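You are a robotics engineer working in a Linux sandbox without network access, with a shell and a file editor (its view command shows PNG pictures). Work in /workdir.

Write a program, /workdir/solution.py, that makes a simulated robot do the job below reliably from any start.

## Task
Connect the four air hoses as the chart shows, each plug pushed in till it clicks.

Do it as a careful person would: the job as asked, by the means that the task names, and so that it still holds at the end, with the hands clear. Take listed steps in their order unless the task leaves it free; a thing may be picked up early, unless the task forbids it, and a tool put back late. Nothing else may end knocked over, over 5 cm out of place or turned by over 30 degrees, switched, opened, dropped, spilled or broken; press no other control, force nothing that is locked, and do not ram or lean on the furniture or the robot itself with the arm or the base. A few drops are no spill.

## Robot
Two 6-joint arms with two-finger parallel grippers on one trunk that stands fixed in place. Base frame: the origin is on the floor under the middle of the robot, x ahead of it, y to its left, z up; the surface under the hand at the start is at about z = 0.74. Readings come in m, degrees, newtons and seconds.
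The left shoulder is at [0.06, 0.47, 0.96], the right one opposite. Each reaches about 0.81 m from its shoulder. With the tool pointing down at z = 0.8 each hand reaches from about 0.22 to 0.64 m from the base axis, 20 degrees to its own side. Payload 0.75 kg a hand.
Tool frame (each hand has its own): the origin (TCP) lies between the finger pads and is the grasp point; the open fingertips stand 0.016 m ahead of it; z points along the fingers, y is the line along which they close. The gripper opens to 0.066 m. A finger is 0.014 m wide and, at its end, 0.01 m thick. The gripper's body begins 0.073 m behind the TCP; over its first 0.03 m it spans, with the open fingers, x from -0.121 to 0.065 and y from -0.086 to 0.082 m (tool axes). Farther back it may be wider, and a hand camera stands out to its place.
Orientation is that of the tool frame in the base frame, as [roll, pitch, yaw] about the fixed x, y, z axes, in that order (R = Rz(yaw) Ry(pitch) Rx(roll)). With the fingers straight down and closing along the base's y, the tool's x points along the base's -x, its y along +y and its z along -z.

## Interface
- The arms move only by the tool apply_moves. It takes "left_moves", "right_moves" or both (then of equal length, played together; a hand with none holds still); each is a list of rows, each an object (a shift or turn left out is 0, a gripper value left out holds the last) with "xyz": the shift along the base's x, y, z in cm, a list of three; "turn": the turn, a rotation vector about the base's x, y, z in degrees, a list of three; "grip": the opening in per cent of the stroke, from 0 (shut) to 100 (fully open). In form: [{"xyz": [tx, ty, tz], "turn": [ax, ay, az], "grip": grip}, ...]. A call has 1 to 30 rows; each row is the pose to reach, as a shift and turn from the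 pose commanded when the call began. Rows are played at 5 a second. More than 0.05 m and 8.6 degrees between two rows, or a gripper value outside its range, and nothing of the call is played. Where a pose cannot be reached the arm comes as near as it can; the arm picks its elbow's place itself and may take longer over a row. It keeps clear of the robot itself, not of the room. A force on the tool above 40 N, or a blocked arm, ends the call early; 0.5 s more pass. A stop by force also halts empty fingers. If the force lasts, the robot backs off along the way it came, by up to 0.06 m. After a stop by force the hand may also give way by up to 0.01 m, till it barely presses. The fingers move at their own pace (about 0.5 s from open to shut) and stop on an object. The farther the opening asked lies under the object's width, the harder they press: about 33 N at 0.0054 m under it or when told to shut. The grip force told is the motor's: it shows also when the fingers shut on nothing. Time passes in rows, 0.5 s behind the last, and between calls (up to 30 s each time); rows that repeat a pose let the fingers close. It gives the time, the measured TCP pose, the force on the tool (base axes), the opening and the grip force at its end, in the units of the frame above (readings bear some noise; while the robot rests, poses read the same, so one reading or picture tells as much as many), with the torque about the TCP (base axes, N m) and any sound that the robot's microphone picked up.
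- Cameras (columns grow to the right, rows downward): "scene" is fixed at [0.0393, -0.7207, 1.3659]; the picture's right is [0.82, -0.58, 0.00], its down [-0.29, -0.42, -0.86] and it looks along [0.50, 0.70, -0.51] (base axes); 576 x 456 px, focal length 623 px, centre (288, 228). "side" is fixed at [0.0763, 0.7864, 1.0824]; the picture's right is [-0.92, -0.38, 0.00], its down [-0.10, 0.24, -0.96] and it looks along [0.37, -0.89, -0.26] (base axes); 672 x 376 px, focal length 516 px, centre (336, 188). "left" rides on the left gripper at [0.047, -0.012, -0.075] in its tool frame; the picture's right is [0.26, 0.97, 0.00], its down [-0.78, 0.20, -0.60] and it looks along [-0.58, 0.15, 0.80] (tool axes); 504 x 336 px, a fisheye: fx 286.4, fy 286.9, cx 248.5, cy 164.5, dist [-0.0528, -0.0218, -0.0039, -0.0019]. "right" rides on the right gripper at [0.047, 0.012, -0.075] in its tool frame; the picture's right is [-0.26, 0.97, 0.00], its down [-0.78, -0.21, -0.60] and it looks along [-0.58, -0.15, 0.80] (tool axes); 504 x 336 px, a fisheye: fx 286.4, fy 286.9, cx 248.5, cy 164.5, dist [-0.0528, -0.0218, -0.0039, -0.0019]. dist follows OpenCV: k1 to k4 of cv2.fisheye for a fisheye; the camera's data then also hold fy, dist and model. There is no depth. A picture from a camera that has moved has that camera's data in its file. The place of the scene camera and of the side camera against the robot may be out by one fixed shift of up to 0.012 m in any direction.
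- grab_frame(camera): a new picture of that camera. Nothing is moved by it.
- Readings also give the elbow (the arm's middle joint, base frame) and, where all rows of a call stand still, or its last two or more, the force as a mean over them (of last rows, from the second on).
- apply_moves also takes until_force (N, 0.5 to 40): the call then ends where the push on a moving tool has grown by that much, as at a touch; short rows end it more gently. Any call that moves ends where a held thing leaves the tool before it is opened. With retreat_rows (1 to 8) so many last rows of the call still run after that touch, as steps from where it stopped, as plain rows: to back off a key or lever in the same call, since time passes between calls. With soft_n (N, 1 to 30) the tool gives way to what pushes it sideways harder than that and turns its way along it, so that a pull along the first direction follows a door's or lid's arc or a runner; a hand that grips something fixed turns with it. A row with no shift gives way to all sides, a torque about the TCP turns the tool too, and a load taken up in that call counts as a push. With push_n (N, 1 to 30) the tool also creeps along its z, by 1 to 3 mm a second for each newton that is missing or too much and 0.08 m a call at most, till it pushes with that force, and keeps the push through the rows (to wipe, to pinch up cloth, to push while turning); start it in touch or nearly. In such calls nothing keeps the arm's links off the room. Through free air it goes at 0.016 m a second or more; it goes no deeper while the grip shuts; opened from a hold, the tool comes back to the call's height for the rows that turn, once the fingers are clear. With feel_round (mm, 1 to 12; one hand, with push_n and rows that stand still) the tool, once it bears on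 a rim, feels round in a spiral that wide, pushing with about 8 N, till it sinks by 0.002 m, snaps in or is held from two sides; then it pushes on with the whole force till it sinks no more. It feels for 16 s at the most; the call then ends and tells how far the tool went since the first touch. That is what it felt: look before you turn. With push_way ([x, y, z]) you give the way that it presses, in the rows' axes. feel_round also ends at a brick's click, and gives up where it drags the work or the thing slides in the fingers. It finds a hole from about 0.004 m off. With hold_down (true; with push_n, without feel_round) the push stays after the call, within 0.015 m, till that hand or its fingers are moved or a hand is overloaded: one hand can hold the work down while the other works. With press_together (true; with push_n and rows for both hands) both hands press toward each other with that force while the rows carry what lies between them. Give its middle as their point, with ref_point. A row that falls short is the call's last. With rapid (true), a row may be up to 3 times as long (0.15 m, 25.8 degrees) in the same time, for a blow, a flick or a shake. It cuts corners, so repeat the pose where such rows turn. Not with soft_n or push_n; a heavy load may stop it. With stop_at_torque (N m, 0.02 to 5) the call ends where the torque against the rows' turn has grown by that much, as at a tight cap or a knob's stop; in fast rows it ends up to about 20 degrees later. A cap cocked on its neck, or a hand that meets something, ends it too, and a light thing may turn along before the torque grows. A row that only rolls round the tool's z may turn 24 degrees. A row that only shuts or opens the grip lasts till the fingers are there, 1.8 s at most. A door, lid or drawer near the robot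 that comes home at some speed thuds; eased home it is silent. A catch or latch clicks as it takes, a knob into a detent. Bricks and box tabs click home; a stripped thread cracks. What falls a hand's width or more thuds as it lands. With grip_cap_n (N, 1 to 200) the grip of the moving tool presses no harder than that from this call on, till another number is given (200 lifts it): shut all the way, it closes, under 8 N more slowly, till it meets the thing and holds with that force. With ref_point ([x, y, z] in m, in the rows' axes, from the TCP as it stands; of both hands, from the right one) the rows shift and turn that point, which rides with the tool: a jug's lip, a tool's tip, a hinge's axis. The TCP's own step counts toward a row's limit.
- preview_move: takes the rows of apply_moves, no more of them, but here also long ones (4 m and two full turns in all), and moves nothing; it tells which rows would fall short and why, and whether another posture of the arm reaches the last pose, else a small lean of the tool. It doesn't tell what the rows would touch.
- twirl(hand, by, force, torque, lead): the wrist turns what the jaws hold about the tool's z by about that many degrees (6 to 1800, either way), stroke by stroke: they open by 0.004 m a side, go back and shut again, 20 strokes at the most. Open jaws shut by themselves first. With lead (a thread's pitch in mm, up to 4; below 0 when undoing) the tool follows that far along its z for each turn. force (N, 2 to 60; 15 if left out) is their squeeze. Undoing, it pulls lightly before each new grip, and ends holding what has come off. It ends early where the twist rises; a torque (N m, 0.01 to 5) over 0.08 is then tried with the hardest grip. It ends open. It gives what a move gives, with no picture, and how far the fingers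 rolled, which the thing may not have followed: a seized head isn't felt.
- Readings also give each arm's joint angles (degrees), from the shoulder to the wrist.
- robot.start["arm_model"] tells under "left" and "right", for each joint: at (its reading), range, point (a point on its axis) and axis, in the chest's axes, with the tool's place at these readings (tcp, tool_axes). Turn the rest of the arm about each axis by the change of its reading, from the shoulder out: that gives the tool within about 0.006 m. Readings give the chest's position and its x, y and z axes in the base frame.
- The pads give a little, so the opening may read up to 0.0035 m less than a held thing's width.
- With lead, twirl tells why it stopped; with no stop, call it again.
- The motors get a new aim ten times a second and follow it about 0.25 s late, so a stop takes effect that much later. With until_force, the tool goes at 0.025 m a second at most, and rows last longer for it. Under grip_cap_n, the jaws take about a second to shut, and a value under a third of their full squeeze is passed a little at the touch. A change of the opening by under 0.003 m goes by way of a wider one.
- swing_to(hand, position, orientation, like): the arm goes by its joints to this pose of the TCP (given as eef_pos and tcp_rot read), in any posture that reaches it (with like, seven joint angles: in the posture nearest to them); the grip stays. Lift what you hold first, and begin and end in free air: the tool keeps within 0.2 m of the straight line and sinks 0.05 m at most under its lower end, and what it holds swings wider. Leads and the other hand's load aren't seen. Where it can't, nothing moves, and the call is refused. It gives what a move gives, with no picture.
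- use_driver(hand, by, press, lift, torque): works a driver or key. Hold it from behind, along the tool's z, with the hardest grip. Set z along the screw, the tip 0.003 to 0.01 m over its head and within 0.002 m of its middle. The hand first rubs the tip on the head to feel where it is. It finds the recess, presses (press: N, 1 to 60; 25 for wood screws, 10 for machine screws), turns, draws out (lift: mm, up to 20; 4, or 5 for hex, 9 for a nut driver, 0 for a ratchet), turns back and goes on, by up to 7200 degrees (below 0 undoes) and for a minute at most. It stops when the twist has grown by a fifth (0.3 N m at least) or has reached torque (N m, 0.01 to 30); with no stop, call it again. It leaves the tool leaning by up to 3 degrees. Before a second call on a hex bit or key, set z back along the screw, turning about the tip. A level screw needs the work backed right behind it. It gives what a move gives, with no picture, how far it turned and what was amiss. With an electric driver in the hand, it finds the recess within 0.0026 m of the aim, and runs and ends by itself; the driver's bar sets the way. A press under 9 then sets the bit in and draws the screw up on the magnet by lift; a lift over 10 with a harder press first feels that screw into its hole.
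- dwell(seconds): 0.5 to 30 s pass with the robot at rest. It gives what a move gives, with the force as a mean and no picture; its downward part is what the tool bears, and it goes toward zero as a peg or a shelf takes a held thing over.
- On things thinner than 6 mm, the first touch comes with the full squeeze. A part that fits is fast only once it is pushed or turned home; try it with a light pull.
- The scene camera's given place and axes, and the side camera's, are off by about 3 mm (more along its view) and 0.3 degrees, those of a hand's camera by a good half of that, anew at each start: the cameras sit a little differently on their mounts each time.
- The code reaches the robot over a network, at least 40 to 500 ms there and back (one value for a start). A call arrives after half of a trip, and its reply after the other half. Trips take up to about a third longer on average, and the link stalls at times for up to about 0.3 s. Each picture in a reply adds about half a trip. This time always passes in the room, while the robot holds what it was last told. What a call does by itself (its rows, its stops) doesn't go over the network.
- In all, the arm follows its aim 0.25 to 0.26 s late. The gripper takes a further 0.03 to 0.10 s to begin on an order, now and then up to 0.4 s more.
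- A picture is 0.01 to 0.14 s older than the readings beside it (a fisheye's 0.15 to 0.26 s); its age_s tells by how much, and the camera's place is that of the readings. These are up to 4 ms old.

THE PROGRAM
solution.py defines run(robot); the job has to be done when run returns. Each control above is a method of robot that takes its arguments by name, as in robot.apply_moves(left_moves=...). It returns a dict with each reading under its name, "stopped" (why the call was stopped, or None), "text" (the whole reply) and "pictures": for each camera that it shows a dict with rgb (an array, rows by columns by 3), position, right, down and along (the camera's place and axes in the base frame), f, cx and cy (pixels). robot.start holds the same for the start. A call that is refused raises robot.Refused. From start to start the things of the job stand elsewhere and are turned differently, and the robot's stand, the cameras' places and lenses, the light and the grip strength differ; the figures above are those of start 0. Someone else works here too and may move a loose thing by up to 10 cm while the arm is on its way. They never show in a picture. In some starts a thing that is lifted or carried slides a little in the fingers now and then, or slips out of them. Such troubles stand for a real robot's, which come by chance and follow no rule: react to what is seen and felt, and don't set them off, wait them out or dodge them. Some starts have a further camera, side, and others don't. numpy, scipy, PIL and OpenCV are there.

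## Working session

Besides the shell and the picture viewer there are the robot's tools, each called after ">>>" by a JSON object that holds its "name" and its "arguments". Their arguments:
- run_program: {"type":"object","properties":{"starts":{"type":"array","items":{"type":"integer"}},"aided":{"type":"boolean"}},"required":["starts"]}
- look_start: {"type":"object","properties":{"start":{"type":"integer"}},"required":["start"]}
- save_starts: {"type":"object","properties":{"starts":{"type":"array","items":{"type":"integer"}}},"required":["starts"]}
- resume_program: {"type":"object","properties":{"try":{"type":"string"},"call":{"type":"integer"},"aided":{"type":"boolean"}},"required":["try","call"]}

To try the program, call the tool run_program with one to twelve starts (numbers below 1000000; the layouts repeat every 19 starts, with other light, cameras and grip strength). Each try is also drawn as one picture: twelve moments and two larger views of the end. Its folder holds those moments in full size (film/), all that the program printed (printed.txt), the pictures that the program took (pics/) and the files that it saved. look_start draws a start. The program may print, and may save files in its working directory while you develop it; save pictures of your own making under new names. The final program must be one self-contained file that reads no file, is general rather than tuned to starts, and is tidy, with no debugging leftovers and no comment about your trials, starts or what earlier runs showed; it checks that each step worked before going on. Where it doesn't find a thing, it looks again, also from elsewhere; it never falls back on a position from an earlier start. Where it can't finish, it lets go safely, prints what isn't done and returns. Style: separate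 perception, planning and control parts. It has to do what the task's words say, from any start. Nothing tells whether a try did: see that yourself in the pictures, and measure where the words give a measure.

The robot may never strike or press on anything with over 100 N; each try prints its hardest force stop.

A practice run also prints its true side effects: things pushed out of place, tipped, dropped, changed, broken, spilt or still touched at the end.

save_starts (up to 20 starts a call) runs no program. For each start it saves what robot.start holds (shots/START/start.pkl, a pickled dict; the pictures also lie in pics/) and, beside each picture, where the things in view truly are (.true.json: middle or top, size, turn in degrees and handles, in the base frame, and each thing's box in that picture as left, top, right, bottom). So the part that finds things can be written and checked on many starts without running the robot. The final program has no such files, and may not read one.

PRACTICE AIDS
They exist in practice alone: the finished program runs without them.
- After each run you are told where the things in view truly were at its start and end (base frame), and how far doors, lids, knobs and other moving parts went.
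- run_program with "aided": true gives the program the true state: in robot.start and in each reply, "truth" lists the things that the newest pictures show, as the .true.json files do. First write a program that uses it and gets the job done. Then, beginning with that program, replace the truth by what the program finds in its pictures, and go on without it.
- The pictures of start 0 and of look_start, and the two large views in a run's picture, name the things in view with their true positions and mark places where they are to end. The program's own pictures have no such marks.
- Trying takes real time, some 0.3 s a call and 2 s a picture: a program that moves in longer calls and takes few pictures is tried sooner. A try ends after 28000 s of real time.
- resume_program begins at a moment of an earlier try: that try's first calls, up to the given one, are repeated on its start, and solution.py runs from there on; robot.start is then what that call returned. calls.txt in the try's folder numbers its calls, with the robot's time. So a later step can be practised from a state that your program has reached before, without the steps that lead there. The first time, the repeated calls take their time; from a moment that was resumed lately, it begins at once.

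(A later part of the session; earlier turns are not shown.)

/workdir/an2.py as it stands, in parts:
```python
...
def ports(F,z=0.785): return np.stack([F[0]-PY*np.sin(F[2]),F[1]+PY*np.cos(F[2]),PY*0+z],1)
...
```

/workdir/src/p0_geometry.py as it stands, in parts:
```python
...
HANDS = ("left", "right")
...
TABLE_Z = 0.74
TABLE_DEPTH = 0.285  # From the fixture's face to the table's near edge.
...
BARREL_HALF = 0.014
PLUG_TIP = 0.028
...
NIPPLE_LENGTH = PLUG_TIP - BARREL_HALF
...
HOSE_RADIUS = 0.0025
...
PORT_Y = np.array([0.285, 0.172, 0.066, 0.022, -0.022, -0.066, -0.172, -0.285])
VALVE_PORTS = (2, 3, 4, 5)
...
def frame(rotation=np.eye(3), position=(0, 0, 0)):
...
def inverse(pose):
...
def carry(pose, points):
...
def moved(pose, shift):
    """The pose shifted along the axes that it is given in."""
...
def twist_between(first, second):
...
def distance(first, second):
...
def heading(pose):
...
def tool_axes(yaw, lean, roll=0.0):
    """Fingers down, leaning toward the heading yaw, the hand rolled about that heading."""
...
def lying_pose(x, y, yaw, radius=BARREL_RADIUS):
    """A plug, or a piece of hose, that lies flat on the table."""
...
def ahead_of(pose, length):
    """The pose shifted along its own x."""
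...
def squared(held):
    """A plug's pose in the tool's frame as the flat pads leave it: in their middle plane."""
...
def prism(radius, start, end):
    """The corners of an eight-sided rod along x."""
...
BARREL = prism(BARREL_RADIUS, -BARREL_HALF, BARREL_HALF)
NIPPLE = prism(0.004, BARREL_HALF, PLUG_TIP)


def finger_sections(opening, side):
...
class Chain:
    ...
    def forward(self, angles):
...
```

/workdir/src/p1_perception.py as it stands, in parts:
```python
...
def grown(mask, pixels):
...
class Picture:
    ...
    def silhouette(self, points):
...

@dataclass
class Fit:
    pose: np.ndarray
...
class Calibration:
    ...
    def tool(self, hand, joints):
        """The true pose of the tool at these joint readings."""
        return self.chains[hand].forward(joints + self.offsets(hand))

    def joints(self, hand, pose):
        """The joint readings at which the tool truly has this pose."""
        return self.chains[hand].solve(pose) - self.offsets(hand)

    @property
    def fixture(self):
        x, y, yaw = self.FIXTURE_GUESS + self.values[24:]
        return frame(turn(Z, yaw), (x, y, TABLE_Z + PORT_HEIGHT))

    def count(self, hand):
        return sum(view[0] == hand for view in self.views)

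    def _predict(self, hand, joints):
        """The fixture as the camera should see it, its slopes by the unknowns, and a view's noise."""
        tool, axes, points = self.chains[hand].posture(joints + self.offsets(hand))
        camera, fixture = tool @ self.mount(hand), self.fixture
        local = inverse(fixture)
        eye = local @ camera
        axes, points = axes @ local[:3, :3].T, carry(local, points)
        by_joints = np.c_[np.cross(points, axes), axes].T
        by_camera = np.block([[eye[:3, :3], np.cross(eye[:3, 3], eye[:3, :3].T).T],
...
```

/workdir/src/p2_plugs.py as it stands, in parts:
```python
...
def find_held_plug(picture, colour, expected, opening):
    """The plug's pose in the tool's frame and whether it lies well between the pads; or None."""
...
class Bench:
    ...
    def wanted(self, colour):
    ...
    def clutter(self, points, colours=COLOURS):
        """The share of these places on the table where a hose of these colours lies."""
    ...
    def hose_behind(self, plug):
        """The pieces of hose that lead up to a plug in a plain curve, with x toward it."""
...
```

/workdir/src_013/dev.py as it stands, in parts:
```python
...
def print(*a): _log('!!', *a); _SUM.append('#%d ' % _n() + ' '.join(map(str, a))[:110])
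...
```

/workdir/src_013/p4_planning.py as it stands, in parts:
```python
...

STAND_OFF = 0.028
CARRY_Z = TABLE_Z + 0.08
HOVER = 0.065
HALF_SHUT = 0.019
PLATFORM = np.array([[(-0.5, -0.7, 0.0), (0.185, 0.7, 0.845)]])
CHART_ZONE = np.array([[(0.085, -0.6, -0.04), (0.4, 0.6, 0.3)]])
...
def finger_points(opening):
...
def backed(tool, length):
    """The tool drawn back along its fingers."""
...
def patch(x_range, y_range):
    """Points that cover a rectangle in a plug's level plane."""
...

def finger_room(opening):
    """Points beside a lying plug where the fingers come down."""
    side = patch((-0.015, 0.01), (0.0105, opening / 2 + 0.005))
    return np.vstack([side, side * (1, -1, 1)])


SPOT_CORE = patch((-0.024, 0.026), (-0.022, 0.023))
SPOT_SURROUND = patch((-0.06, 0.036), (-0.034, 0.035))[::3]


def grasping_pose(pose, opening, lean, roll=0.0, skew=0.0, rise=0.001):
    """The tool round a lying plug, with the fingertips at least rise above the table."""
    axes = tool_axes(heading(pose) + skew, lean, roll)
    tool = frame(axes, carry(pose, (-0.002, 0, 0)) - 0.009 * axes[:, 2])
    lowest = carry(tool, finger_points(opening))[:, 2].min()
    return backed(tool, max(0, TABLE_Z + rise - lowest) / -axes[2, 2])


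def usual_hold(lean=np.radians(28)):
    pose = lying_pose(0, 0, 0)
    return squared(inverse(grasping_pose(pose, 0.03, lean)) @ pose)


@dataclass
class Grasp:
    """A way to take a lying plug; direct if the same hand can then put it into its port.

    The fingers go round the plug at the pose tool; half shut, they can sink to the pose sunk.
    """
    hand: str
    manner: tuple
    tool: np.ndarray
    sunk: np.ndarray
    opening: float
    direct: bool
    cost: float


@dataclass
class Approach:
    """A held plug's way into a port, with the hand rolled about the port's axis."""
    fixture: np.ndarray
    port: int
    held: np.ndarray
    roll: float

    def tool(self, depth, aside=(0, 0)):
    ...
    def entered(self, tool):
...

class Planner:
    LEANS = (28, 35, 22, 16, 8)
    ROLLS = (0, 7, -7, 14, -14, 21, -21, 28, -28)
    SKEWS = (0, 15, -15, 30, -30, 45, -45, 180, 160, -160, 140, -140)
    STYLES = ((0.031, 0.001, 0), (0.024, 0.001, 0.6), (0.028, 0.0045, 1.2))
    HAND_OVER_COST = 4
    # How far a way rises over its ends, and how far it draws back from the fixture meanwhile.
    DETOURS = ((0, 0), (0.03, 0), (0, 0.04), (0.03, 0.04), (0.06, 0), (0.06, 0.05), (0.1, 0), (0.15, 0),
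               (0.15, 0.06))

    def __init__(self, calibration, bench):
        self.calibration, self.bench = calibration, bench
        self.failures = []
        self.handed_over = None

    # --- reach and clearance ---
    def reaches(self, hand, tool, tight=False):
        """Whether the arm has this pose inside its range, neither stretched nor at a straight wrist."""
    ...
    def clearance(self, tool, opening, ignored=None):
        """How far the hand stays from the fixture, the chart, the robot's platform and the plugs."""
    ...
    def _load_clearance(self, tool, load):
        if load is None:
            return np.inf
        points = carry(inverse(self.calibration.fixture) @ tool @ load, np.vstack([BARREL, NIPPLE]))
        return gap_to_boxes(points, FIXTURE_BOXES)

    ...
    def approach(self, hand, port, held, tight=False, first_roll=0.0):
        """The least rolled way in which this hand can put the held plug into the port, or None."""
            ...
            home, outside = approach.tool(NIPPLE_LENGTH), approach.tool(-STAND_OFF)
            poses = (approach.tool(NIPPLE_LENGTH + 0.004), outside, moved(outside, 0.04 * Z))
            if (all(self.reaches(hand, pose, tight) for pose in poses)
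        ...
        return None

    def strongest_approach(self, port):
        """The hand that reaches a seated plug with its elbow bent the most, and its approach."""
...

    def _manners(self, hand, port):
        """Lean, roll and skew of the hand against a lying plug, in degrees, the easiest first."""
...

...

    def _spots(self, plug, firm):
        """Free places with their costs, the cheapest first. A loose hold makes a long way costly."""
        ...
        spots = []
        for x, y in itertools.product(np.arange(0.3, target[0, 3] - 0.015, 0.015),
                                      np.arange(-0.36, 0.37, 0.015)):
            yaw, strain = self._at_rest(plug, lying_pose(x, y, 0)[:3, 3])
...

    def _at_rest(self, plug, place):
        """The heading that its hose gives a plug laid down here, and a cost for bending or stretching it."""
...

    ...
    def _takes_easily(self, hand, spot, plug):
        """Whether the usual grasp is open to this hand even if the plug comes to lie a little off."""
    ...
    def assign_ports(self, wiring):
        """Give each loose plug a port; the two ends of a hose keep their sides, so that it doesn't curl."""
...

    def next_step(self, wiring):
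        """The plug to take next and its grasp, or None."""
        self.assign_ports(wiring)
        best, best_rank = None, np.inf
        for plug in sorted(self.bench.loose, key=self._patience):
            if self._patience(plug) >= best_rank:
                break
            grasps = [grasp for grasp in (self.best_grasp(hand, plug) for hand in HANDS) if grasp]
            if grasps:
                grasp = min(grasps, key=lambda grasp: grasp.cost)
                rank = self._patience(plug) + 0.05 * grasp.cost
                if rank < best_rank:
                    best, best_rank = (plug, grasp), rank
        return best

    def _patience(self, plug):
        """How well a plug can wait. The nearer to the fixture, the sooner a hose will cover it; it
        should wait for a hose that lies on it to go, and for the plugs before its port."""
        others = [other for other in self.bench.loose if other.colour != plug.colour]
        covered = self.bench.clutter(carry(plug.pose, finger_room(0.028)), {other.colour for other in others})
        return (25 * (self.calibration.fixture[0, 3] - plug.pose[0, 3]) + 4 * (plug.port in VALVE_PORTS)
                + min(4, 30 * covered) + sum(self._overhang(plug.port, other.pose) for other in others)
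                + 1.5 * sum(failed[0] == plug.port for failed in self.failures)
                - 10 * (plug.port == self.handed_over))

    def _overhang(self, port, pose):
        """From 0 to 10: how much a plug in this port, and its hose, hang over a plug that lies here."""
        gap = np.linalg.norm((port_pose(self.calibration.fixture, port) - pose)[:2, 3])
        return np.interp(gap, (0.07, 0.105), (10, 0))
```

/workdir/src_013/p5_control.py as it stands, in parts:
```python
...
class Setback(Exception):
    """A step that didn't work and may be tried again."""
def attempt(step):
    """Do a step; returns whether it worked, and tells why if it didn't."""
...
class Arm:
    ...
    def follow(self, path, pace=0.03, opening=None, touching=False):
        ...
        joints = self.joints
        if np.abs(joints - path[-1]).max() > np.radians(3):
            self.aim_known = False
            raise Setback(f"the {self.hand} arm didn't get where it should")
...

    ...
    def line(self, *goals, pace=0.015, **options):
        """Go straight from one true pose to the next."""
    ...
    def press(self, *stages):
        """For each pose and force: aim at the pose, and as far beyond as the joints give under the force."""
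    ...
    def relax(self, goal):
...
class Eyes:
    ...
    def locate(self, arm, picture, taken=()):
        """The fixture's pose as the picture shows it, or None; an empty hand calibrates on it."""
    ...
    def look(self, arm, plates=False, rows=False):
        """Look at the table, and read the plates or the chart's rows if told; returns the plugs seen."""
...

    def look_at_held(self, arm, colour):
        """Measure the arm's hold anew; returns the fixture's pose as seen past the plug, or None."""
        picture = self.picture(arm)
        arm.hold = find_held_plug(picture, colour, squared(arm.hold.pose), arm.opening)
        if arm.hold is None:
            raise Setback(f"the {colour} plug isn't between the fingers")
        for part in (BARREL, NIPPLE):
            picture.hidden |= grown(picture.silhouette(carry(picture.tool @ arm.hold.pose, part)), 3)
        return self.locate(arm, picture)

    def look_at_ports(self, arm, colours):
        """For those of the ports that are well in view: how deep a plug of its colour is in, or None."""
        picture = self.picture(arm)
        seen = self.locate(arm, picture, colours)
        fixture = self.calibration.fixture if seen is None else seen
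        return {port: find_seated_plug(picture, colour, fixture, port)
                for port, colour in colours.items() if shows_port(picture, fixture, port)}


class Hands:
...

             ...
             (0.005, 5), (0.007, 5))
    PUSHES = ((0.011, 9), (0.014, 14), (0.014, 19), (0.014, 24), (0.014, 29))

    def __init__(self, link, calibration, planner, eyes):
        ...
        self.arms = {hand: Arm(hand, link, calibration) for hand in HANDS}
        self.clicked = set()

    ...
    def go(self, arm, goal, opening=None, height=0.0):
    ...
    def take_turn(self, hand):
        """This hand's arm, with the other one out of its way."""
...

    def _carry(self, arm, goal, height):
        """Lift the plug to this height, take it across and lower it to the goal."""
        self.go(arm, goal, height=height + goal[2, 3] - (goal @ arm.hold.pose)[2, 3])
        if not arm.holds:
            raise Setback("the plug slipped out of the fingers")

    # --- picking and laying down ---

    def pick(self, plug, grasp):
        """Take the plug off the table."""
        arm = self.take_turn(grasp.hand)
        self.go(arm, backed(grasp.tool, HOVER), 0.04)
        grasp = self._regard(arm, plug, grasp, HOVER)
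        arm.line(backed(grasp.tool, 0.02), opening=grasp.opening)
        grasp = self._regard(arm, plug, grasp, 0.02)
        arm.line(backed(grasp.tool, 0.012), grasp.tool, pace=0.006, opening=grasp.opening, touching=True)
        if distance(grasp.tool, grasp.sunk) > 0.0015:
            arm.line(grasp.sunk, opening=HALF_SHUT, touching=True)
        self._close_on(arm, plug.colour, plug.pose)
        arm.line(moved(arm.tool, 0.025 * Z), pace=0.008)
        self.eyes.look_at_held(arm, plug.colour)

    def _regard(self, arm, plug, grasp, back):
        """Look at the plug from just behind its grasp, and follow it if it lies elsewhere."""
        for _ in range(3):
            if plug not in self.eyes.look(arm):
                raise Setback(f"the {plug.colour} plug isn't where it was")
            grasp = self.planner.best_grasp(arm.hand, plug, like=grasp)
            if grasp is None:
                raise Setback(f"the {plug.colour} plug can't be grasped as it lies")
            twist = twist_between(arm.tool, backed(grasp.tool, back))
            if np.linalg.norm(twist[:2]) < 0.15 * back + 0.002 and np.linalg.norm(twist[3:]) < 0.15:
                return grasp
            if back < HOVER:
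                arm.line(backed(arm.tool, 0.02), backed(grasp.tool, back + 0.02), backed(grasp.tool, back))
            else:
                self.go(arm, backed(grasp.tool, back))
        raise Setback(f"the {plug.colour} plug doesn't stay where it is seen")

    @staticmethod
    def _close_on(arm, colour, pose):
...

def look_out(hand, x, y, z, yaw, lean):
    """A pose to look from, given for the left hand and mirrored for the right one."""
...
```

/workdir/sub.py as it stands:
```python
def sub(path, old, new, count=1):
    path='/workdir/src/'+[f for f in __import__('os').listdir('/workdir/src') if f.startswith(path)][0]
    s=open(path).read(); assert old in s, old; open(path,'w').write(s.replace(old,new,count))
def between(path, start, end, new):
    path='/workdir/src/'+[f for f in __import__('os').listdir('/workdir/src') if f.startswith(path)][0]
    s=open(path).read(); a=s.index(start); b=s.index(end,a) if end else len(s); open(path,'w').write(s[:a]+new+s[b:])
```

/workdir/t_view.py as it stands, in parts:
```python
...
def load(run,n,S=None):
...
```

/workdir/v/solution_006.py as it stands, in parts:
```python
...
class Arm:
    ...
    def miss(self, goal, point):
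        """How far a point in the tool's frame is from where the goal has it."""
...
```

```bash
cd /workdir && grep -n "STEP\|known\|LAY" runs/013_start28/log.txt | cut -c1-260 | head -60
```

```text
50:STEP #32 ('green', '(0.5231 -0.1274 0.7483) yaw 109.0 pitch -0.4', "(7, 'right', 0.028, 8, -28, 0) cost 11.7 direct 0")
51:   known g7 0.523 -0.127 0.748 109 l2.5; y6 0.474 -0.050 0.748 98 l2.4; g3 0.471 -0.145 0.749 110 l2.4; b0 0.406 0.024 0.748 -111 l1.6; b4 0.352 0.043 0.748 -115 l0.7; r1 0.464 0.110 0.748 -68 l2.1; y2 0.418 -0.059 0.748 99 l1.2; r5 0.416 0.096 0.748 -67 l0
71:STEP #44 ('red', '(0.4666 0.1143 0.7480) yaw -69.0 pitch 0.4', "(1, 'left', 0.031, 28, 0, 0) cost 0.0 direct 1")
72:   known g7 0.535 -0.122 0.748 106 l2.5; y6 0.475 -0.051 0.748 100 l1.8; g3 0.472 -0.146 0.748 110 l2.5; b0 0.408 0.024 0.748 -114 l2.2; b4 0.356 0.047 0.748 -114 l1.9; r1 0.467 0.114 0.748 -69 l2.1; y2 0.420 -0.059 0.748 100 l1.8; r5 0.414 0.095 0.748 -70 
114:STEP #70 ('green', '(0.5348 -0.1213 0.7480) yaw 104.8 pitch -0.5', "(7, 'right', 0.031, 8, -28, 0) cost 11.7 direct 0")
115:   known g7 0.535 -0.121 0.748 105 l2.0; y6 0.475 -0.049 0.748 97 l2.4; g3 0.471 -0.145 0.748 107 l2.0; b0 0.406 0.024 0.748 -114 l2.2; b4 0.355 0.047 0.748 -112 l1.8; y2 0.419 -0.058 0.748 97 l2.5; r5 0.416 0.097 0.748 -66 l2.1 stale []
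133:STEP #83 ('blue', '(0.4068 0.0246 0.7477) yaw -115.1 pitch 0.6', "(0, 'left', 0.031, 28, 0, 0) cost 0.0 direct 1")
134:   known g7 0.545 -0.117 0.748 95 l2.5; y6 0.474 -0.050 0.748 99 l2.5; g3 0.472 -0.145 0.748 109 l2.4; b0 0.407 0.025 0.748 -115 l2.5; b4 0.355 0.047 0.748 -114 l2.0; y2 0.419 -0.059 0.748 100 l2.5; r5 0.415 0.096 0.748 -70 l2.4 stale []
176:STEP #109 ('green', '(0.5449 -0.1178 0.7480) yaw 95.0 pitch 0.9', "(7, 'right', 0.031, 22, -28, -30) cost 14.4 direct 0")
177:   known g7 0.545 -0.118 0.748 95 l2.0; y6 0.475 -0.051 0.748 99 l2.5; g3 0.472 -0.145 0.748 108 l2.0; b4 0.367 0.049 0.748 -101 l2.2; y2 0.419 -0.058 0.748 98 l2.5; r5 0.418 0.080 0.748 -54 l2.4 stale []
195:STEP #120 ('green', '(0.5546 -0.1160 0.7480) yaw 93.9 pitch -0.5', "(7, 'right', 0.024, 28, -28, -45) cost 16.9 direct 0")
196:   known g7 0.555 -0.116 0.748 94 l2.5; y6 0.475 -0.050 0.748 99 l2.5; g3 0.472 -0.145 0.748 109 l2.5; b4 0.367 0.050 0.748 -99 l2.5; y2 0.419 -0.059 0.748 99 l2.5; r5 0.418 0.080 0.748 -57 l2.4 stale []
214:STEP #131 ('green', '(0.5483 -0.1116 0.7480) yaw 96.6 pitch -0.1', "(7, 'right', 0.028, 8, -28, -15) cost 14.3 direct 0")
215:   known g7 0.548 -0.112 0.748 97 l2.5; y6 0.475 -0.050 0.748 99 l2.5; g3 0.472 -0.145 0.748 109 l2.5; b4 0.367 0.050 0.748 -99 l2.5; y2 0.419 -0.059 0.748 99 l2.5; r5 0.418 0.080 0.748 -57 l2.3 stale []
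233:STEP #144 ('yellow', '(0.4196 -0.0592 0.7480) yaw 99.8 pitch 0.9', "(2, 'right', 0.031, 28, 0, 0) cost 4.0 direct 0")
234:   known g7 0.558 -0.112 0.748 93 l2.5; y6 0.475 -0.051 0.748 99 l2.5; g3 0.472 -0.146 0.748 109 l2.4; b4 0.368 0.050 0.748 -99 l2.5; y2 0.420 -0.059 0.748 100 l2.5; r5 0.419 0.080 0.748 -57 l2.3 stale []
248:  LAY (0.4200 -0.0600 0.7480) yaw 98.2 pitch 0.0
258:STEP #159 ('yellow', '(0.4202 -0.0589 0.7479) yaw 97.7 pitch 0.4', "(2, 'right', 0.031, 28, 0, 0) cost 4.0 direct 0")
259:   known g7 0.557 -0.111 0.748 94 l2.5; y6 0.475 -0.051 0.748 100 l2.5; g3 0.472 -0.146 0.748 109 l2.5; b4 0.367 0.050 0.748 -100 l2.5; y2 0.420 -0.059 0.748 98 l2.5; r5 0.418 0.080 0.748 -57 l2.4 stale []
273:  LAY (0.4200 -0.0600 0.7480) yaw 96.5 pitch 0.0
283:STEP #174 ('yellow', '(0.4213 -0.0594 0.7481) yaw 95.6 pitch 0.4', "(2, 'right', 0.031, 28, 0, 0) cost 4.0 direct 0")
284:   known g7 0.558 -0.111 0.748 92 l2.5; y6 0.475 -0.051 0.748 98 l2.5; g3 0.472 -0.146 0.748 109 l2.4; b4 0.367 0.050 0.748 -99 l2.5; y2 0.421 -0.059 0.748 96 l2.5; r5 0.418 0.080 0.748 -56 l2.3 stale []
298:  LAY (0.4200 -0.0450 0.7480) yaw 95.4 pitch 0.0
308:STEP #189 ('yellow', '(0.4219 -0.0438 0.7482) yaw 96.9 pitch 1.4', "(2, 'right', 0.031, 28, 0, 0) cost 4.0 direct 0")
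309:   known g7 0.558 -0.112 0.748 93 l2.5; y6 0.475 -0.050 0.748 99 l2.5; g3 0.472 -0.146 0.748 112 l2.4; b4 0.367 0.050 0.748 -99 l2.5; y2 0.422 -0.044 0.748 97 l2.5; r5 0.418 0.080 0.748 -54 l2.3 stale []
323:  LAY (0.4200 -0.0450 0.7480) yaw 96.1 pitch 0.0
342:STEP #210 ('yellow', '(0.4236 -0.0427 0.7481) yaw 95.6 pitch -0.6', "(2, 'right', 0.031, 28, 0, 0) cost 4.0 direct 0")
343:   known g7 0.556 -0.109 0.748 93 l2.0; y6 0.475 -0.050 0.748 100 l2.5; g3 0.470 -0.145 0.748 113 l2.0; b4 0.366 0.049 0.748 -101 l2.2; y2 0.424 -0.043 0.748 96 l2.5; r5 0.417 0.080 0.748 -55 l2.5 stale []
357:  LAY (0.4200 0.0000 0.7480) yaw 96.0 pitch 0.0
376:STEP #231 ('yellow', '(0.4200 0.0000 0.7480) yaw 96.0 pitch 0.0', "(2, 'right', 0.031, 28, 0, 0) cost 4.0 direct 0")
377:   known g7 0.558 -0.110 0.748 94 l2.0; y6 0.476 -0.038 0.748 107 l2.5; g3 0.472 -0.145 0.748 110 l2.5; b4 0.367 0.049 0.748 -98 l2.1; y2 0.420 0.000 0.748 96 l2.3; r5 0.418 0.081 0.748 -54 l2.4 stale [2]
391:  LAY (0.4200 0.0150 0.7480) yaw 94.9 pitch 0.0
407:STEP #250 ('yellow', '(0.4221 0.0098 0.7481) yaw 95.1 pitch -0.4', "(2, 'right', 0.031, 28, 0, 0) cost 4.0 direct 0")
408:   known g7 0.556 -0.109 0.748 93 l2.0; y6 0.477 -0.033 0.748 111 l2.5; g3 0.470 -0.145 0.748 108 l2.0; b4 0.366 0.049 0.748 -100 l2.2; y2 0.422 0.010 0.748 95 l2.4; r5 0.417 0.080 0.748 -53 l2.4 stale []
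422:  LAY (0.4350 0.0300 0.7480) yaw 91.8 pitch 0.0
432:STEP #265 ('yellow', '(0.4376 0.0308 0.7479) yaw 88.4 pitch 0.1', "(2, 'right', 0.031, 28, 0, 0) cost 4.0 direct 0")
433:   known g7 0.558 -0.112 0.748 93 l2.5; g3 0.472 -0.146 0.748 108 l2.4; b4 0.368 0.050 0.748 -100 l2.5; y2 0.438 0.031 0.748 88 l2.5; r5 0.418 0.082 0.748 -55 l2.3; y6 0.487 -0.004 0.748 94 l0.6 stale []
447:  LAY (0.4200 0.0300 0.7480) yaw 94.9 pitch 0.0
466:STEP #286 ('yellow', '(0.4200 0.0300 0.7480) yaw 94.9 pitch 0.0', "(2, 'right', 0.031, 28, 0, 0) cost 4.0 direct 0")
467:   known g7 0.557 -0.110 0.748 94 l2.0; g3 0.471 -0.145 0.748 108 l2.5; b4 0.366 0.048 0.748 -98 l2.1; y2 0.420 0.030 0.748 95 l2.2; r5 0.417 0.082 0.748 -53 l2.5; y6 0.486 -0.003 0.748 93 l2.4 stale [2]
481:  LAY (0.4200 0.0300 0.7480) yaw 94.5 pitch 0.0
500:STEP #307 ('yellow', '(0.4200 0.0300 0.7480) yaw 94.5 pitch 0.0', "(2, 'right', 0.031, 28, 0, 0) cost 4.0 direct 0")
501:   known g7 0.557 -0.110 0.748 92 l2.0; g3 0.471 -0.144 0.748 109 l2.5; b4 0.366 0.049 0.748 -99 l2.1; y2 0.420 0.030 0.748 94 l2.2; r5 0.417 0.083 0.748 -54 l2.4; y6 0.487 -0.002 0.748 92 l2.3 stale [2]
515:  LAY (0.4350 0.0300 0.7480) yaw 89.5 pitch 0.0
525:STEP #322 ('yellow', '(0.4374 0.0313 0.7479) yaw 88.4 pitch 0.0', "(2, 'right', 0.031, 28, 0, 0) cost 4.0 direct 0")
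526:   known g7 0.558 -0.111 0.748 90 l2.5; g3 0.472 -0.145 0.748 107 l2.5; b4 0.368 0.051 0.748 -100 l2.5; y2 0.437 0.031 0.748 88 l2.5; r5 0.418 0.083 0.748 -53 l2.3; y6 0.487 -0.003 0.748 94 l2.1 stale []
540:  LAY (0.4350 0.0300 0.7480) yaw 89.7 pitch 0.0
550:STEP #337 ('yellow', '(0.4374 0.0305 0.7479) yaw 86.4 pitch 0.1', "(2, 'right', 0.031, 28, 0, 0) cost 4.0 direct 0")
551:   known g7 0.557 -0.111 0.748 92 l2.5; g3 0.471 -0.145 0.748 108 l2.5; b4 0.367 0.050 0.748 -99 l2.5; y2 0.437 0.030 0.748 86 l2.5; r5 0.417 0.082 0.748 -54 l2.4; y6 0.486 -0.003 0.748 94 l2.0 stale []
565:  LAY (0.4350 0.0300 0.7480) yaw 87.6 pitch 0.0
584:STEP #358 ('yellow', '(0.4360 0.0324 0.7481) yaw 86.3 pitch 0.2', "(2, 'right', 0.031, 28, 0, 0) cost 4.0 direct 0")
585:   known g7 0.557 -0.110 0.748 94 l2.0; g3 0.471 -0.145 0.748 108 l2.5; b4 0.366 0.048 0.748 -99 l2.1; y2 0.436 0.032 0.748 86 l2.2; r5 0.417 0.083 0.748 -53 l2.4; y6 0.486 -0.003 0.748 92 l2.4 stale []
599:  LAY (0.4350 0.0300 0.7480) yaw 87.8 pitch 0.0
609:STEP #373 ('yellow', '(0.4379 0.0323 0.7479) yaw 85.2 pitch -0.1', "(2, 'right', 0.031, 28, 0, 0) cost 4.0 direct 0")
610:   known g7 0.558 -0.112 0.748 92 l2.5; g3 0.472 -0.146 0.748 107 l2.5; b4 0.368 0.050 0.748 -99 l2.5; y2 0.438 0.032 0.748 85 l2.5; r5 0.418 0.082 0.748 -54 l2.4; y6 0.487 -0.003 0.748 93 l2.0 stale []
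624:  LAY (0.4350 0.0300 0.7480) yaw 87.3 pitch 0.0
634:STEP #388 ('yellow', '(0.4371 0.0302 0.7479) yaw 86.8 pitch -0.1', "(2, 'right', 0.031, 28, 0, 0) cost 4.0 direct 0")
635:   known g7 0.558 -0.112 0.748 92 l2.5; g3 0.472 -0.146 0.748 107 l2.5; b4 0.368 0.050 0.748 -100 l2.5; y2 0.437 0.030 0.748 87 l2.5; r5 0.417 0.082 0.748 -52 l2.4; y6 0.486 -0.003 0.748 94 l2.0 stale []
649:  LAY (0.4350 0.0300 0.7480) yaw 87.1 pitch 0.0
668:STEP #409 ('yellow', '(0.4373 0.0304 0.7481) yaw 84.4 pitch 0.1', "(2, 'right', 0.031, 28, 0, 0) cost 4.0 direct 0")
```

```bash
cd /workdir && cat > e2.py <<'EOF'
from sub import *
between('p4', 'STAND_OFF = 0.028', 'PLATFORM =', '''STAND_OFF = 0.028
STEP_OVER = 0.022 * Z  # A plug comes to its port from above, so that other hoses stay under it.
CARRY_Z = TABLE_Z + 0.08
HOVER = 0.065
''')
between('p4', 'def finger_room(opening):', '@dataclass\nclass Approach', '''SPOT_CORE = patch((-0.024, 0.026), (-0.022, 0.023))
SPOT_SURROUND = patch((-0.06, 0.036), (-0.034, 0.035))[::3]


@dataclass(frozen=True)
class Part:
    """What the fingers close on: how far ahead of the TCP its middle comes to lie, between which
    widths the opening then reads, and the rolls and skews (degrees) that the hand may have."""
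    name: str
    depth: float
    widths: tuple
    slants: tuple


SIDES = Part("barrel", 0.009, (0.0135, 0.018),
             (*itertools.product((0, 7, -7, 14, -14), (0, 15, -15, 180, 165, -165)), (21, 0), (-21, 0)))
ENDS = Part("barrel's ends", 0.0195, (0.025, 0.031),
            (*itertools.product((0,), (90, 78, 102, -90, -78, -102)),))
HOSE = Part("hose", 0.009, (0.001, 0.006),
            (*itertools.product((0, 7, -7), (0, 20, -20, 180, 160, -160)),))


@dataclass
class Grip:
    """A part that lies on the table, the opening with which the fingers come down round it, and
    how high their tips stay above the table."""
    part: Part
    pose: np.ndarray
    opening: float
    rise: float = 0.001
    cost: float = 0.0

    def tool(self, lean, roll=0, skew=0):
        axes = tool_axes(heading(self.pose) + np.radians(skew), *np.radians([lean, roll]))
        tool = frame(axes, self.pose[:3, 3] - self.part.depth * axes[:, 2])
        lowest = carry(tool, finger_points(self.part.widths[1]))[:, 2].min()
        return backed(tool, max(0, TABLE_Z + self.rise - lowest) / -axes[2, 2])

    def finger_room(self, side):
        """Points on the table where the finger on this side comes down and closes."""
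        room = patch((-0.013, 0.012), (self.part.widths[1] / 2 + 0.0015, self.opening / 2 + 0.005))
        return carry(self.pose, room * (1, side, 1))


def barrel_grip(pose, opening=0.031, **options):
    return Grip(SIDES, ahead_of(pose, -0.002), opening, **options)


@functools.lru_cache
def usual_hold(lean=28):
    """A plug's pose in the tool's frame after a square grasp."""
    pose = lying_pose(0, 0, 0)
    return squared(inverse(barrel_grip(pose).tool(lean)) @ pose)


@dataclass
class Grasp:
    """A grip with the hand's lean, roll and skew; direct if the hand can go on to the plug's port."""
    hand: str
    grip: Grip
    angles: tuple
    direct: bool
    cost: float

    @functools.cached_property
    def tool(self):
        return self.grip.tool(*self.angles)

    def likeness(self, other):
        """From 0 to 1: how much two grasps have in common."""
        if self.grip.part is not other.grip.part:
            return 0
        alike = (self.grip.opening == other.grip.opening, self.angles == other.angles)
        return 0.4 + (self.hand == other.hand) * np.dot((0.2, 0.4), alike)


@dataclass
class Step:
    plug: Plug
    grasp: Grasp


class Hold:
    """A plug in the hand. Its poses in the tool's frame are resting, as it lay, and pose, as last
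    seen. It is firm if it can be pushed into a port, and doubtful if it may be caught on something."""

    def __init__(self, part, tool, plug):
        self.part, self.firm, self.doubtful = part, False, False
        self.resting = self.pose = (squared if part is SIDES else np.copy)(inverse(tool) @ plug.pose)


''')
between('p4', 'class Planner:', '    # How far a way', '''class Planner:
    LEANS = (28, 35, 22, 16, 8, 0)
    HAND_OVER_COST = 4
''')
sub('p4', '''        self.failures = []
        self.handed_over = None
''', '''        self.failures, self.laid_down, self.handed_over = [], [], None

    def note(self, step, failed, laid_down):
        """Remember how a step went."""
        self.failures += [step] * failed
        self.laid_down += [step.plug.port] * laid_down
        self.handed_over = step.plug.port if laid_down and not failed else None
''')
between('p4', '    def _manners(self', '    def _spots(self', '''    def _grips(self, plug):
        """A plug can be taken across its barrel or, where there is no room, along it or by its hose."""
        grips = [barrel_grip(plug.pose), barrel_grip(plug.pose, 0.024, cost=0.6),
                 barrel_grip(plug.pose, 0.028, rise=0.0045, cost=1.2), Grip(ENDS, plug.pose, 0.037, cost=2)]
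        pieces = self.bench.hose_behind(plug)
        if plug.lead > 0.5:
            pieces.append(lying_pose(*ahead_of(plug.pose, -0.045)[:2, 3], heading(plug.pose), HOSE_RADIUS))
        grips += [Grip(HOSE, piece, 0.02, -0.001, 3 + 20 * distance(piece, plug.pose)) for piece in pieces]
        for grip in grips:
            grip.cost += self._crowding(grip)
        return grips

    def _crowding(self, grip):
        """A cost for hoses that lie where the fingers go; the highest for one that runs across."""
        sides = [self.bench.clutter(grip.finger_room(side)) for side in (-1, 1)]
        if grip.part is ENDS:
            return 0.5 * self._crowding(barrel_grip(grip.pose)) * (min(sides) > 0.05)
        return min(8, 30 * sum(sides)) * (1 if grip.rise < 0.004 else 0.5) + 6 * (min(sides) > 0.05)

    def _grasps(self, hand, plug):
        """All grasps of a plug with their costs, whether there is room for them or not."""
        failures = [step.grasp for step in self.failures if step.plug.port == plug.port]
        hand_over = self.HAND_OVER_COST + 2 * self.laid_down.count(plug.port)
        grips = self._grips(plug)
        for lean in self.LEANS:
            approach = self.approach(hand, plug.port, usual_hold(lean))
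            for grip in grips:
                for roll, skew in grip.part.slants:
                    direct = bool(approach) and grip.part is SIDES and skew == 0 and abs(roll) < 15
                    askew = abs((skew + 45) % 90 - 45)
                    cost = (grip.cost + abs(lean - 28) / 20 + (abs(roll) / 9) ** 1.5 + askew / 7
                            + 3 * (abs(skew) > 135) + (3 * abs(approach.roll) if direct else hand_over))
                    grasp = Grasp(hand, grip, (lean, roll, skew), direct, cost)
                    grasp.cost += 2.7 * sum(map(grasp.likeness, failures))
                    yield grasp

    def best_grasp(self, hand, plug, like=None):
        """The easiest grasp or None; one like an earlier one is kept unless another is clearly better."""
        def kept(grasp):
            return (like is not None and grasp.likeness(like) > 0.7
                    and distance(grasp.grip.pose, like.grip.pose) < 0.02)

        for grasp in sorted(self._grasps(hand, plug), key=lambda grasp: grasp.cost - 1.5 * kept(grasp)):
            poses = [backed(grasp.tool, back) for back in (0, HOVER, 0.03)]
            if (all(self.reaches(hand, pose, kept(grasp)) for pose in poses[:2])
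                    and all(self.clearance(pose, grasp.grip.opening, plug) > 0.0035 - 0.002 * kept(grasp)
                            for pose in poses)):
                return grasp
        return None

    # --- handing over by way of the table ---

    def best_spot(self, plug, hand, hold, shunned=()):
        """Where this hand lays the plug down, for a hand to take it squarely and put it into its port."""
        best, best_cost = None, np.inf
        for cost, *place in self._spots(plug, hold.firm):
            if cost >= best_cost:
                break
            spot = lying_pose(*place)
            tool = spot @ inverse(hold.resting)
            if (all(distance(spot, other) > 0.045 for other in shunned)
                    and self.reaches(hand, tool) and self.reaches(hand, moved(tool, 0.07 * Z))
                    and self.clearance(tool, hold.part.widths[1] + 0.012, plug) > 0.012):
                cost += self._cost_to_go_on(spot, plug)
                if cost < best_cost:
                    best, best_cost = spot, cost
        return best

    def _cost_to_go_on(self, spot, plug):
        """Nothing if a hand can take the plug from this spot to its port, more if it only can take it."""
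        able = [hand for hand in HANDS if spot is not None and self._takes_easily(hand, spot, plug)]
        if any(self.approach(hand, plug.port, usual_hold()) for hand in able):
            return 0
        return self.HAND_OVER_COST * (1 if able else 3)

''')
sub('p4', '''        for x, y in itertools.product(np.arange(0.3, target[0, 3] - 0.015, 0.015),
                                      np.arange(-0.36, 0.37, 0.015)):''', '''        for x, y in itertools.product(np.arange(self._edge() + 0.08, target[0, 3] - 0.015, 0.015),
                                      np.arange(-0.36, 0.37, 0.015)):''')
sub('p4', '''    def _at_rest(self''', '''    def _edge(self):
        return self.calibration.fixture[0, 3] - TABLE_DEPTH

    def _at_rest(self''')
between('p4', '    def next_step(self', '    def _overhang(self', '''    def next_step(self, wiring):
        """The plug to take next with its grasp, or None."""
        def least_rank(plug):
            return self._patience(plug) - 10 * (plug.port == self.handed_over)

        self.assign_ports(wiring)
        best, best_rank = None, np.inf
        for plug in sorted(self.bench.loose, key=least_rank):
            if least_rank(plug) >= best_rank:
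                break
            for grasp in filter(None, (self.best_grasp(hand, plug) for hand in HANDS)):
                rank = 0.05 * grasp.cost + (least_rank(plug) if grasp.direct else self._patience(plug))
                if rank < best_rank and not grasp.direct:
                    spot = self.best_spot(plug, grasp.hand, Hold(grasp.grip.part, grasp.tool, plug))
                    rank += 1.5 * self._cost_to_go_on(spot, plug)
                if rank < best_rank:
                    best, best_rank = Step(plug, grasp), rank
        return best

    def _patience(self, plug):
        """How well a plug can wait. Near the fixture a hose will soon cover it, and near the table's
        edge one may push it off. It should wait for a hose on it to go, and for plugs before its port."""
        others = [other for other in self.bench.loose if other.colour != plug.colour]
        room = np.vstack([barrel_grip(plug.pose, 0.028).finger_room(side) for side in (-1, 1)])
        covered = self.bench.clutter(room, {other.colour for other in others})
        tries = [step.plug.port for step in self.failures] + self.laid_down
        at_risk = self.bench.wanted(plug.colour) == 1 and plug.pose[0, 3] < self._edge() + 0.085
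        return (25 * (self.calibration.fixture[0, 3] - plug.pose[0, 3]) + 4 * (plug.port in VALVE_PORTS)
                + min(4, 30 * covered) + sum(self._overhang(plug.port, other.pose) for other in others)
                + 1.5 * tries.count(plug.port) - 6 * at_risk)

''')
sub('p4', '''            poses = (approach.tool(NIPPLE_LENGTH + 0.004), outside, moved(outside, 0.04 * Z))''',
'''            poses = (approach.tool(NIPPLE_LENGTH + 0.004), moved(approach.tool(-0.01), STEP_OVER),
                     outside, moved(outside, 0.04 * Z))''')

# ---------------- control
between('p5', '    @property\n    def holds', '    @property\n    def force', '''    @property
    def squeezes(self):
        return self.link.readings[self.hand + "_grasp_force"] > 3

    @property
    def holds(self):
        return self.hold is not None and self.opening > 0.85 * self.hold.part.widths[0]

''')
sub('p5', '''        if np.abs(joints - path[-1]).max() > np.radians(3):
''', '''        miss = twist_between(self.chain.forward(joints), self.chain.forward(path[-1]))
        if np.linalg.norm(miss[:3]) > 0.014 or np.linalg.norm(miss[3:]) > np.radians(5):
''')
between('p5', '    def look_at_held(self', '    def look_at_ports', '''    def look_at_held(self, arm, colour):
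        """Measure the arm's hold anew; returns the fixture's pose as seen past the plug, or None."""
        hold = arm.hold
        if not arm.holds:
            raise Setback(f"the {colour} plug slipped out of the fingers")
        if hold.part is not SIDES:
            return None
        picture = self.picture(arm)
        found = find_held_plug(picture, colour, squared(hold.pose), arm.opening)
        hold.pose, hold.firm = found or (hold.pose, False)
        hold.doubtful |= found is None
        for corners in (BARREL, NIPPLE):
            picture.hidden |= grown(picture.silhouette(carry(picture.tool @ hold.pose, corners)), 3)
        return self.locate(arm, picture)

''')
sub('p5', '''    PUSHES = ((0.011, 9), (0.014, 14), (0.014, 19), (0.014, 24), (0.014, 29))
''', '''    PUSHES = ((0.011, 9), (0.014, 14), (0.014, 19), (0.014, 24))
''')
sub('p5', "self.clicked = set()", "self.latched = set()")
between('p5', '    def _carry(self', 'def look_out(hand', '''    def _carry(self, arm, goal, height):
        """Lift the plug to this height, take it across and lower it to the goal."""
        try:
            self.go(arm, goal, height=height + goal[2, 3] - (goal @ arm.hold.pose)[2, 3])
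        except Setback:
            arm.hold.doubtful = True
            raise

    # --- picking and laying down ---

    def pick(self, step):
        """Take the step's plug off the table."""
        arm = self.take_turn(step.grasp.hand)
        self.go(arm, backed(step.grasp.tool, HOVER), step.grasp.grip.opening)
        self._regard(arm, step, HOVER)
        arm.line(backed(step.grasp.tool, 0.02), opening=step.grasp.grip.opening)
        self._regard(arm, step, 0.02)
        arm.line(backed(step.grasp.tool, 0.012), step.grasp.tool, pace=0.006,
                 opening=step.grasp.grip.opening, touching=True)
        self._close_on(arm, step.grasp.grip.part, step.plug)
        arm.line(moved(arm.tool, 0.025 * Z), pace=0.008)
        self.eyes.look_at_held(arm, step.plug.colour)

    def _regard(self, arm, step, back):
        """Look at the plug from just behind its grasp, and follow it if it lies elsewhere."""
        plug = step.plug
        for _ in range(3):
            seen = plug in self.eyes.look(arm)
            if not (seen or step.grasp.grip.part is HOSE and plug in self.eyes.bench.loose):
                raise Setback(f"the {plug.colour} plug isn't where it was")
            grasp = self.planner.best_grasp(arm.hand, plug, like=step.grasp)
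            if grasp is None:
                raise Setback(f"the {plug.colour} plug can't be grasped as it lies")
            step.grasp, goal = grasp, backed(grasp.tool, back)
            twist = twist_between(arm.tool, goal)
            if np.linalg.norm(twist[:2]) < 0.15 * back + 0.002 and np.linalg.norm(twist[3:]) < 0.15:
                return
            if back < HOVER:
                arm.line(backed(arm.tool, 0.025))
                self.go(arm, backed(goal, 0.025), grasp.grip.opening)
                arm.line(goal)
            else:
                self.go(arm, goal, grasp.grip.opening)
        raise Setback(f"the {plug.colour} plug doesn't stay where it is seen")

    @staticmethod
    def _close_on(arm, part, plug):
        hold = Hold(part, arm.tool, plug)
        arm.grip(0)
        if not part.widths[0] < arm.opening < part.widths[1]:
            raise Setback(f"the fingers closed to {1000 * arm.opening:.1f} mm, "
                          f"not on the {plug.colour} {part.name} alone")
        arm.hold = hold

    def set_aside(self, arm, plug):
        """Lay the held plug down where it can be grasped well or, if it may be caught, where it lay.
        Returns whether it was laid down. One that sticks in a port is left there."""
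        shunned = []
        while arm.holds and len(shunned) < 3 and self._tip(arm)[0] < 0.003:
            spot = None if arm.hold.doubtful else self.planner.best_spot(plug, arm.hand, arm.hold, shunned)
            shunned.append(lying_pose(*plug.pose[:2, 3], heading(plug.pose)) if spot is None else spot)
            if attempt(lambda: self._lay_down(arm, plug, shunned[-1])):
                return True
        return False

    def _tip(self, arm):
        """Where the held plug's tip is in the fixture's frame; far off unless it is level with the ports."""
        tip = carry(inverse(self.planner.calibration.fixture) @ arm.tool @ arm.hold.pose, PLUG_TIP * X)
        return tip if abs(tip[2]) < 0.012 and arm.hold.part is SIDES else -X

    def _lay_down(self, arm, plug, spot):
        def laying_pose():
            tool = spot @ inverse(arm.hold.resting)
            lowest = min(carry(tool, finger_points(arm.hold.part.widths[1]))[:, 2].min() - 0.001,
                         carry(tool @ arm.hold.pose, PLUG_POINTS)[:, 2].min() + 0.002)
            return moved(tool, max(0, TABLE_Z - lowest) * Z)

        if self._tip(arm)[0] > -0.008:
            arm.line(moved(arm.tool, -0.02 * X), pace=0.006)
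        height = min(CARRY_Z, TABLE_Z + 0.03 + 0.3 * distance(arm.tool, laying_pose()))
        self._carry(arm, moved(laying_pose(), 0.022 * Z), height)
        self.eyes.look_at_held(arm, plug.colour)
        arm.line(laying_pose(), pace=0.006, touching=True)
        if arm.tool[2, 3] > laying_pose()[2, 3] + 0.008 and not arm.hold.doubtful:
            arm.line(moved(arm.tool, 0.015 * Z))
            raise Setback(f"something lies under the {plug.colour} plug")
        plug.pose = spot
        self.let_go(arm)

    @staticmethod
    def let_go(arm):
        arm.hold = None
        if arm.squeezes:
            arm.grip(arm.opening + 0.011)
        if arm.tool[2, 3] < TABLE_Z + 0.06:
            arm.line(backed(arm.tool, 0.045))

    # --- inserting ---

    def insert(self, arm, plug, planned):
        """Bring the held plug to its port and push it home; returns whether it latched."""
        approach = arm.hold.firm and self.planner.approach(arm.hand, plug.port, arm.hold.pose, planned)
        if approach:
            self._carry(arm, moved(approach.tool(-STAND_OFF), STEP_OVER), CARRY_Z)
        for nudge in self.NUDGES:
            approach = approach and self._sight(arm, plug, approach)
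            if approach:
                before = approach.tool(-0.011, nudge)
                arm.line(moved(before, STEP_OVER), before, approach.tool(-0.007, nudge), pace=0.008)
                approach = self._sight(arm, plug, approach)
            if not approach:
                return False
            self._enter(arm, approach, nudge)
            if approach.entered(arm.tool) and self._latch(arm, approach):
                return True
            self._withdraw(arm, approach)
        return False

    def _sight(self, arm, plug, earlier):
        """The approach anew, by plug and port as one picture shows them."""
        seen = self.eyes.look_at_held(arm, plug.colour)
        approach = arm.hold.firm and self.planner.approach(arm.hand, plug.port, arm.hold.pose,
                                                           True, earlier.roll)
        if approach:
            mouths = [carry(fixture, PORT_Y[plug.port] * Y)
                      for fixture in (approach.fixture, earlier.fixture if seen is None else seen)]
            approach.fixture = moved(approach.fixture, mouths[1] - mouths[0])
        return approach

    def _enter(self, arm, approach, nudge):
        """Feed the tip into the bore."""
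        arm.line(approach.tool(-0.0028, nudge), pace=0.0025, touching=True)
        arm.press(*[(approach.tool(depth, nudge), force * approach.fixture[:3, 0])
                    for depth, force in self.FEEDS])

    def _latch(self, arm, approach):
        """Push harder by steps until the plug clicks; returns whether it did, or withstands a light pull."""
        clicks = self.link.clicks
        for depth, force in self.PUSHES:
            pressed = attempt(lambda: arm.press((approach.tool(depth), force * approach.fixture[:3, 0])))
            if not pressed or self.link.clicks > clicks or np.linalg.norm(arm.force) > 35:
                break
        attempt(lambda: arm.relax(approach.tool(min(approach.tip(arm.tool)[0], NIPPLE_LENGTH))))
        if self.link.clicks > clicks or self._withstands_pull(arm, approach):
            self.latched.add(approach.port)
        return approach.port in self.latched

    @staticmethod
    def _withstands_pull(arm, approach):
        depth = approach.tip(arm.tool)[0]
        arm.line(approach.tool(depth - 0.009), pace=0.003, touching=True)
        fast = approach.tip(arm.tool)[0] > depth - 0.0035
        if fast:
            arm.relax(approach.tool(depth))
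        return fast

    @staticmethod
    def _withdraw(arm, approach):
        outside = approach.tool(-STAND_OFF)
        arm.line(outside, moved(outside, STEP_OVER), pace=0.008)

    def press_seated(self, plug):
        """Take hold of a plug that sits in its port and push it on. One that doesn't latch is drawn
        out and put in again."""
        hand, approach = self.planner.strongest_approach(plug.port)
        if approach is None:
            raise Setback(f"the seated {plug.colour} plug is out of reach")
        arm, tool = self.take_turn(hand), approach.tool(approach.tip(plug.pose @ inverse(approach.held))[0])
        self.go(arm, backed(tool, HOVER), 0.03)
        arm.line(backed(tool, 0.02))
        arm.line(tool, pace=0.006)
        self._close_on(arm, SIDES, plug)
        self.latched.discard(plug.port)
        if not self._latch(arm, approach):
            self._withdraw(arm, approach)
            self.eyes.look_at_held(arm, plug.colour)
            self.insert(arm, plug, True)


''')
sub('p0', '''NIPPLE = prism(0.004, BARREL_HALF, PLUG_TIP)
''', '''NIPPLE = prism(0.004, BARREL_HALF, PLUG_TIP)
PLUG_POINTS = np.vstack([BARREL, NIPPLE])
''')
sub('p4', "@ tool @ load, np.vstack([BARREL, NIPPLE]))", "@ tool @ load, PLUG_POINTS)")
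EOF
python3 e2.py && grep -n "grasp_force" -r runs/013_start22/calls.txt | head -3; python3 - <<'EOF'
import pickle
L=pickle.load(open('/workdir/runs/013_start22/log.pkl','rb'))
for n in range(44,70):
    k,a,r=L[n]
    if k=='apply_moves': print(n,r['right_width'],r['right_grasp_force'])
EOF
```

```text
45 0.0312 0.2
46 0.0195 1.7
47 0.0159 32.8
48 0.016 32.7
50 0.0161 33.0
52 0.0159 33.3
54 0.016 32.9
55 0.0159 33.3
56 0.016 33.1
57 0.016 33.6
58 0.0159 32.9
59 0.0262 0.0
60 0.0262 0.1
62 0.0658 0.1
64 0.0658 0.2
65 0.0658 0.0
67 0.0658 0.0
69 0.0658 0.1
```

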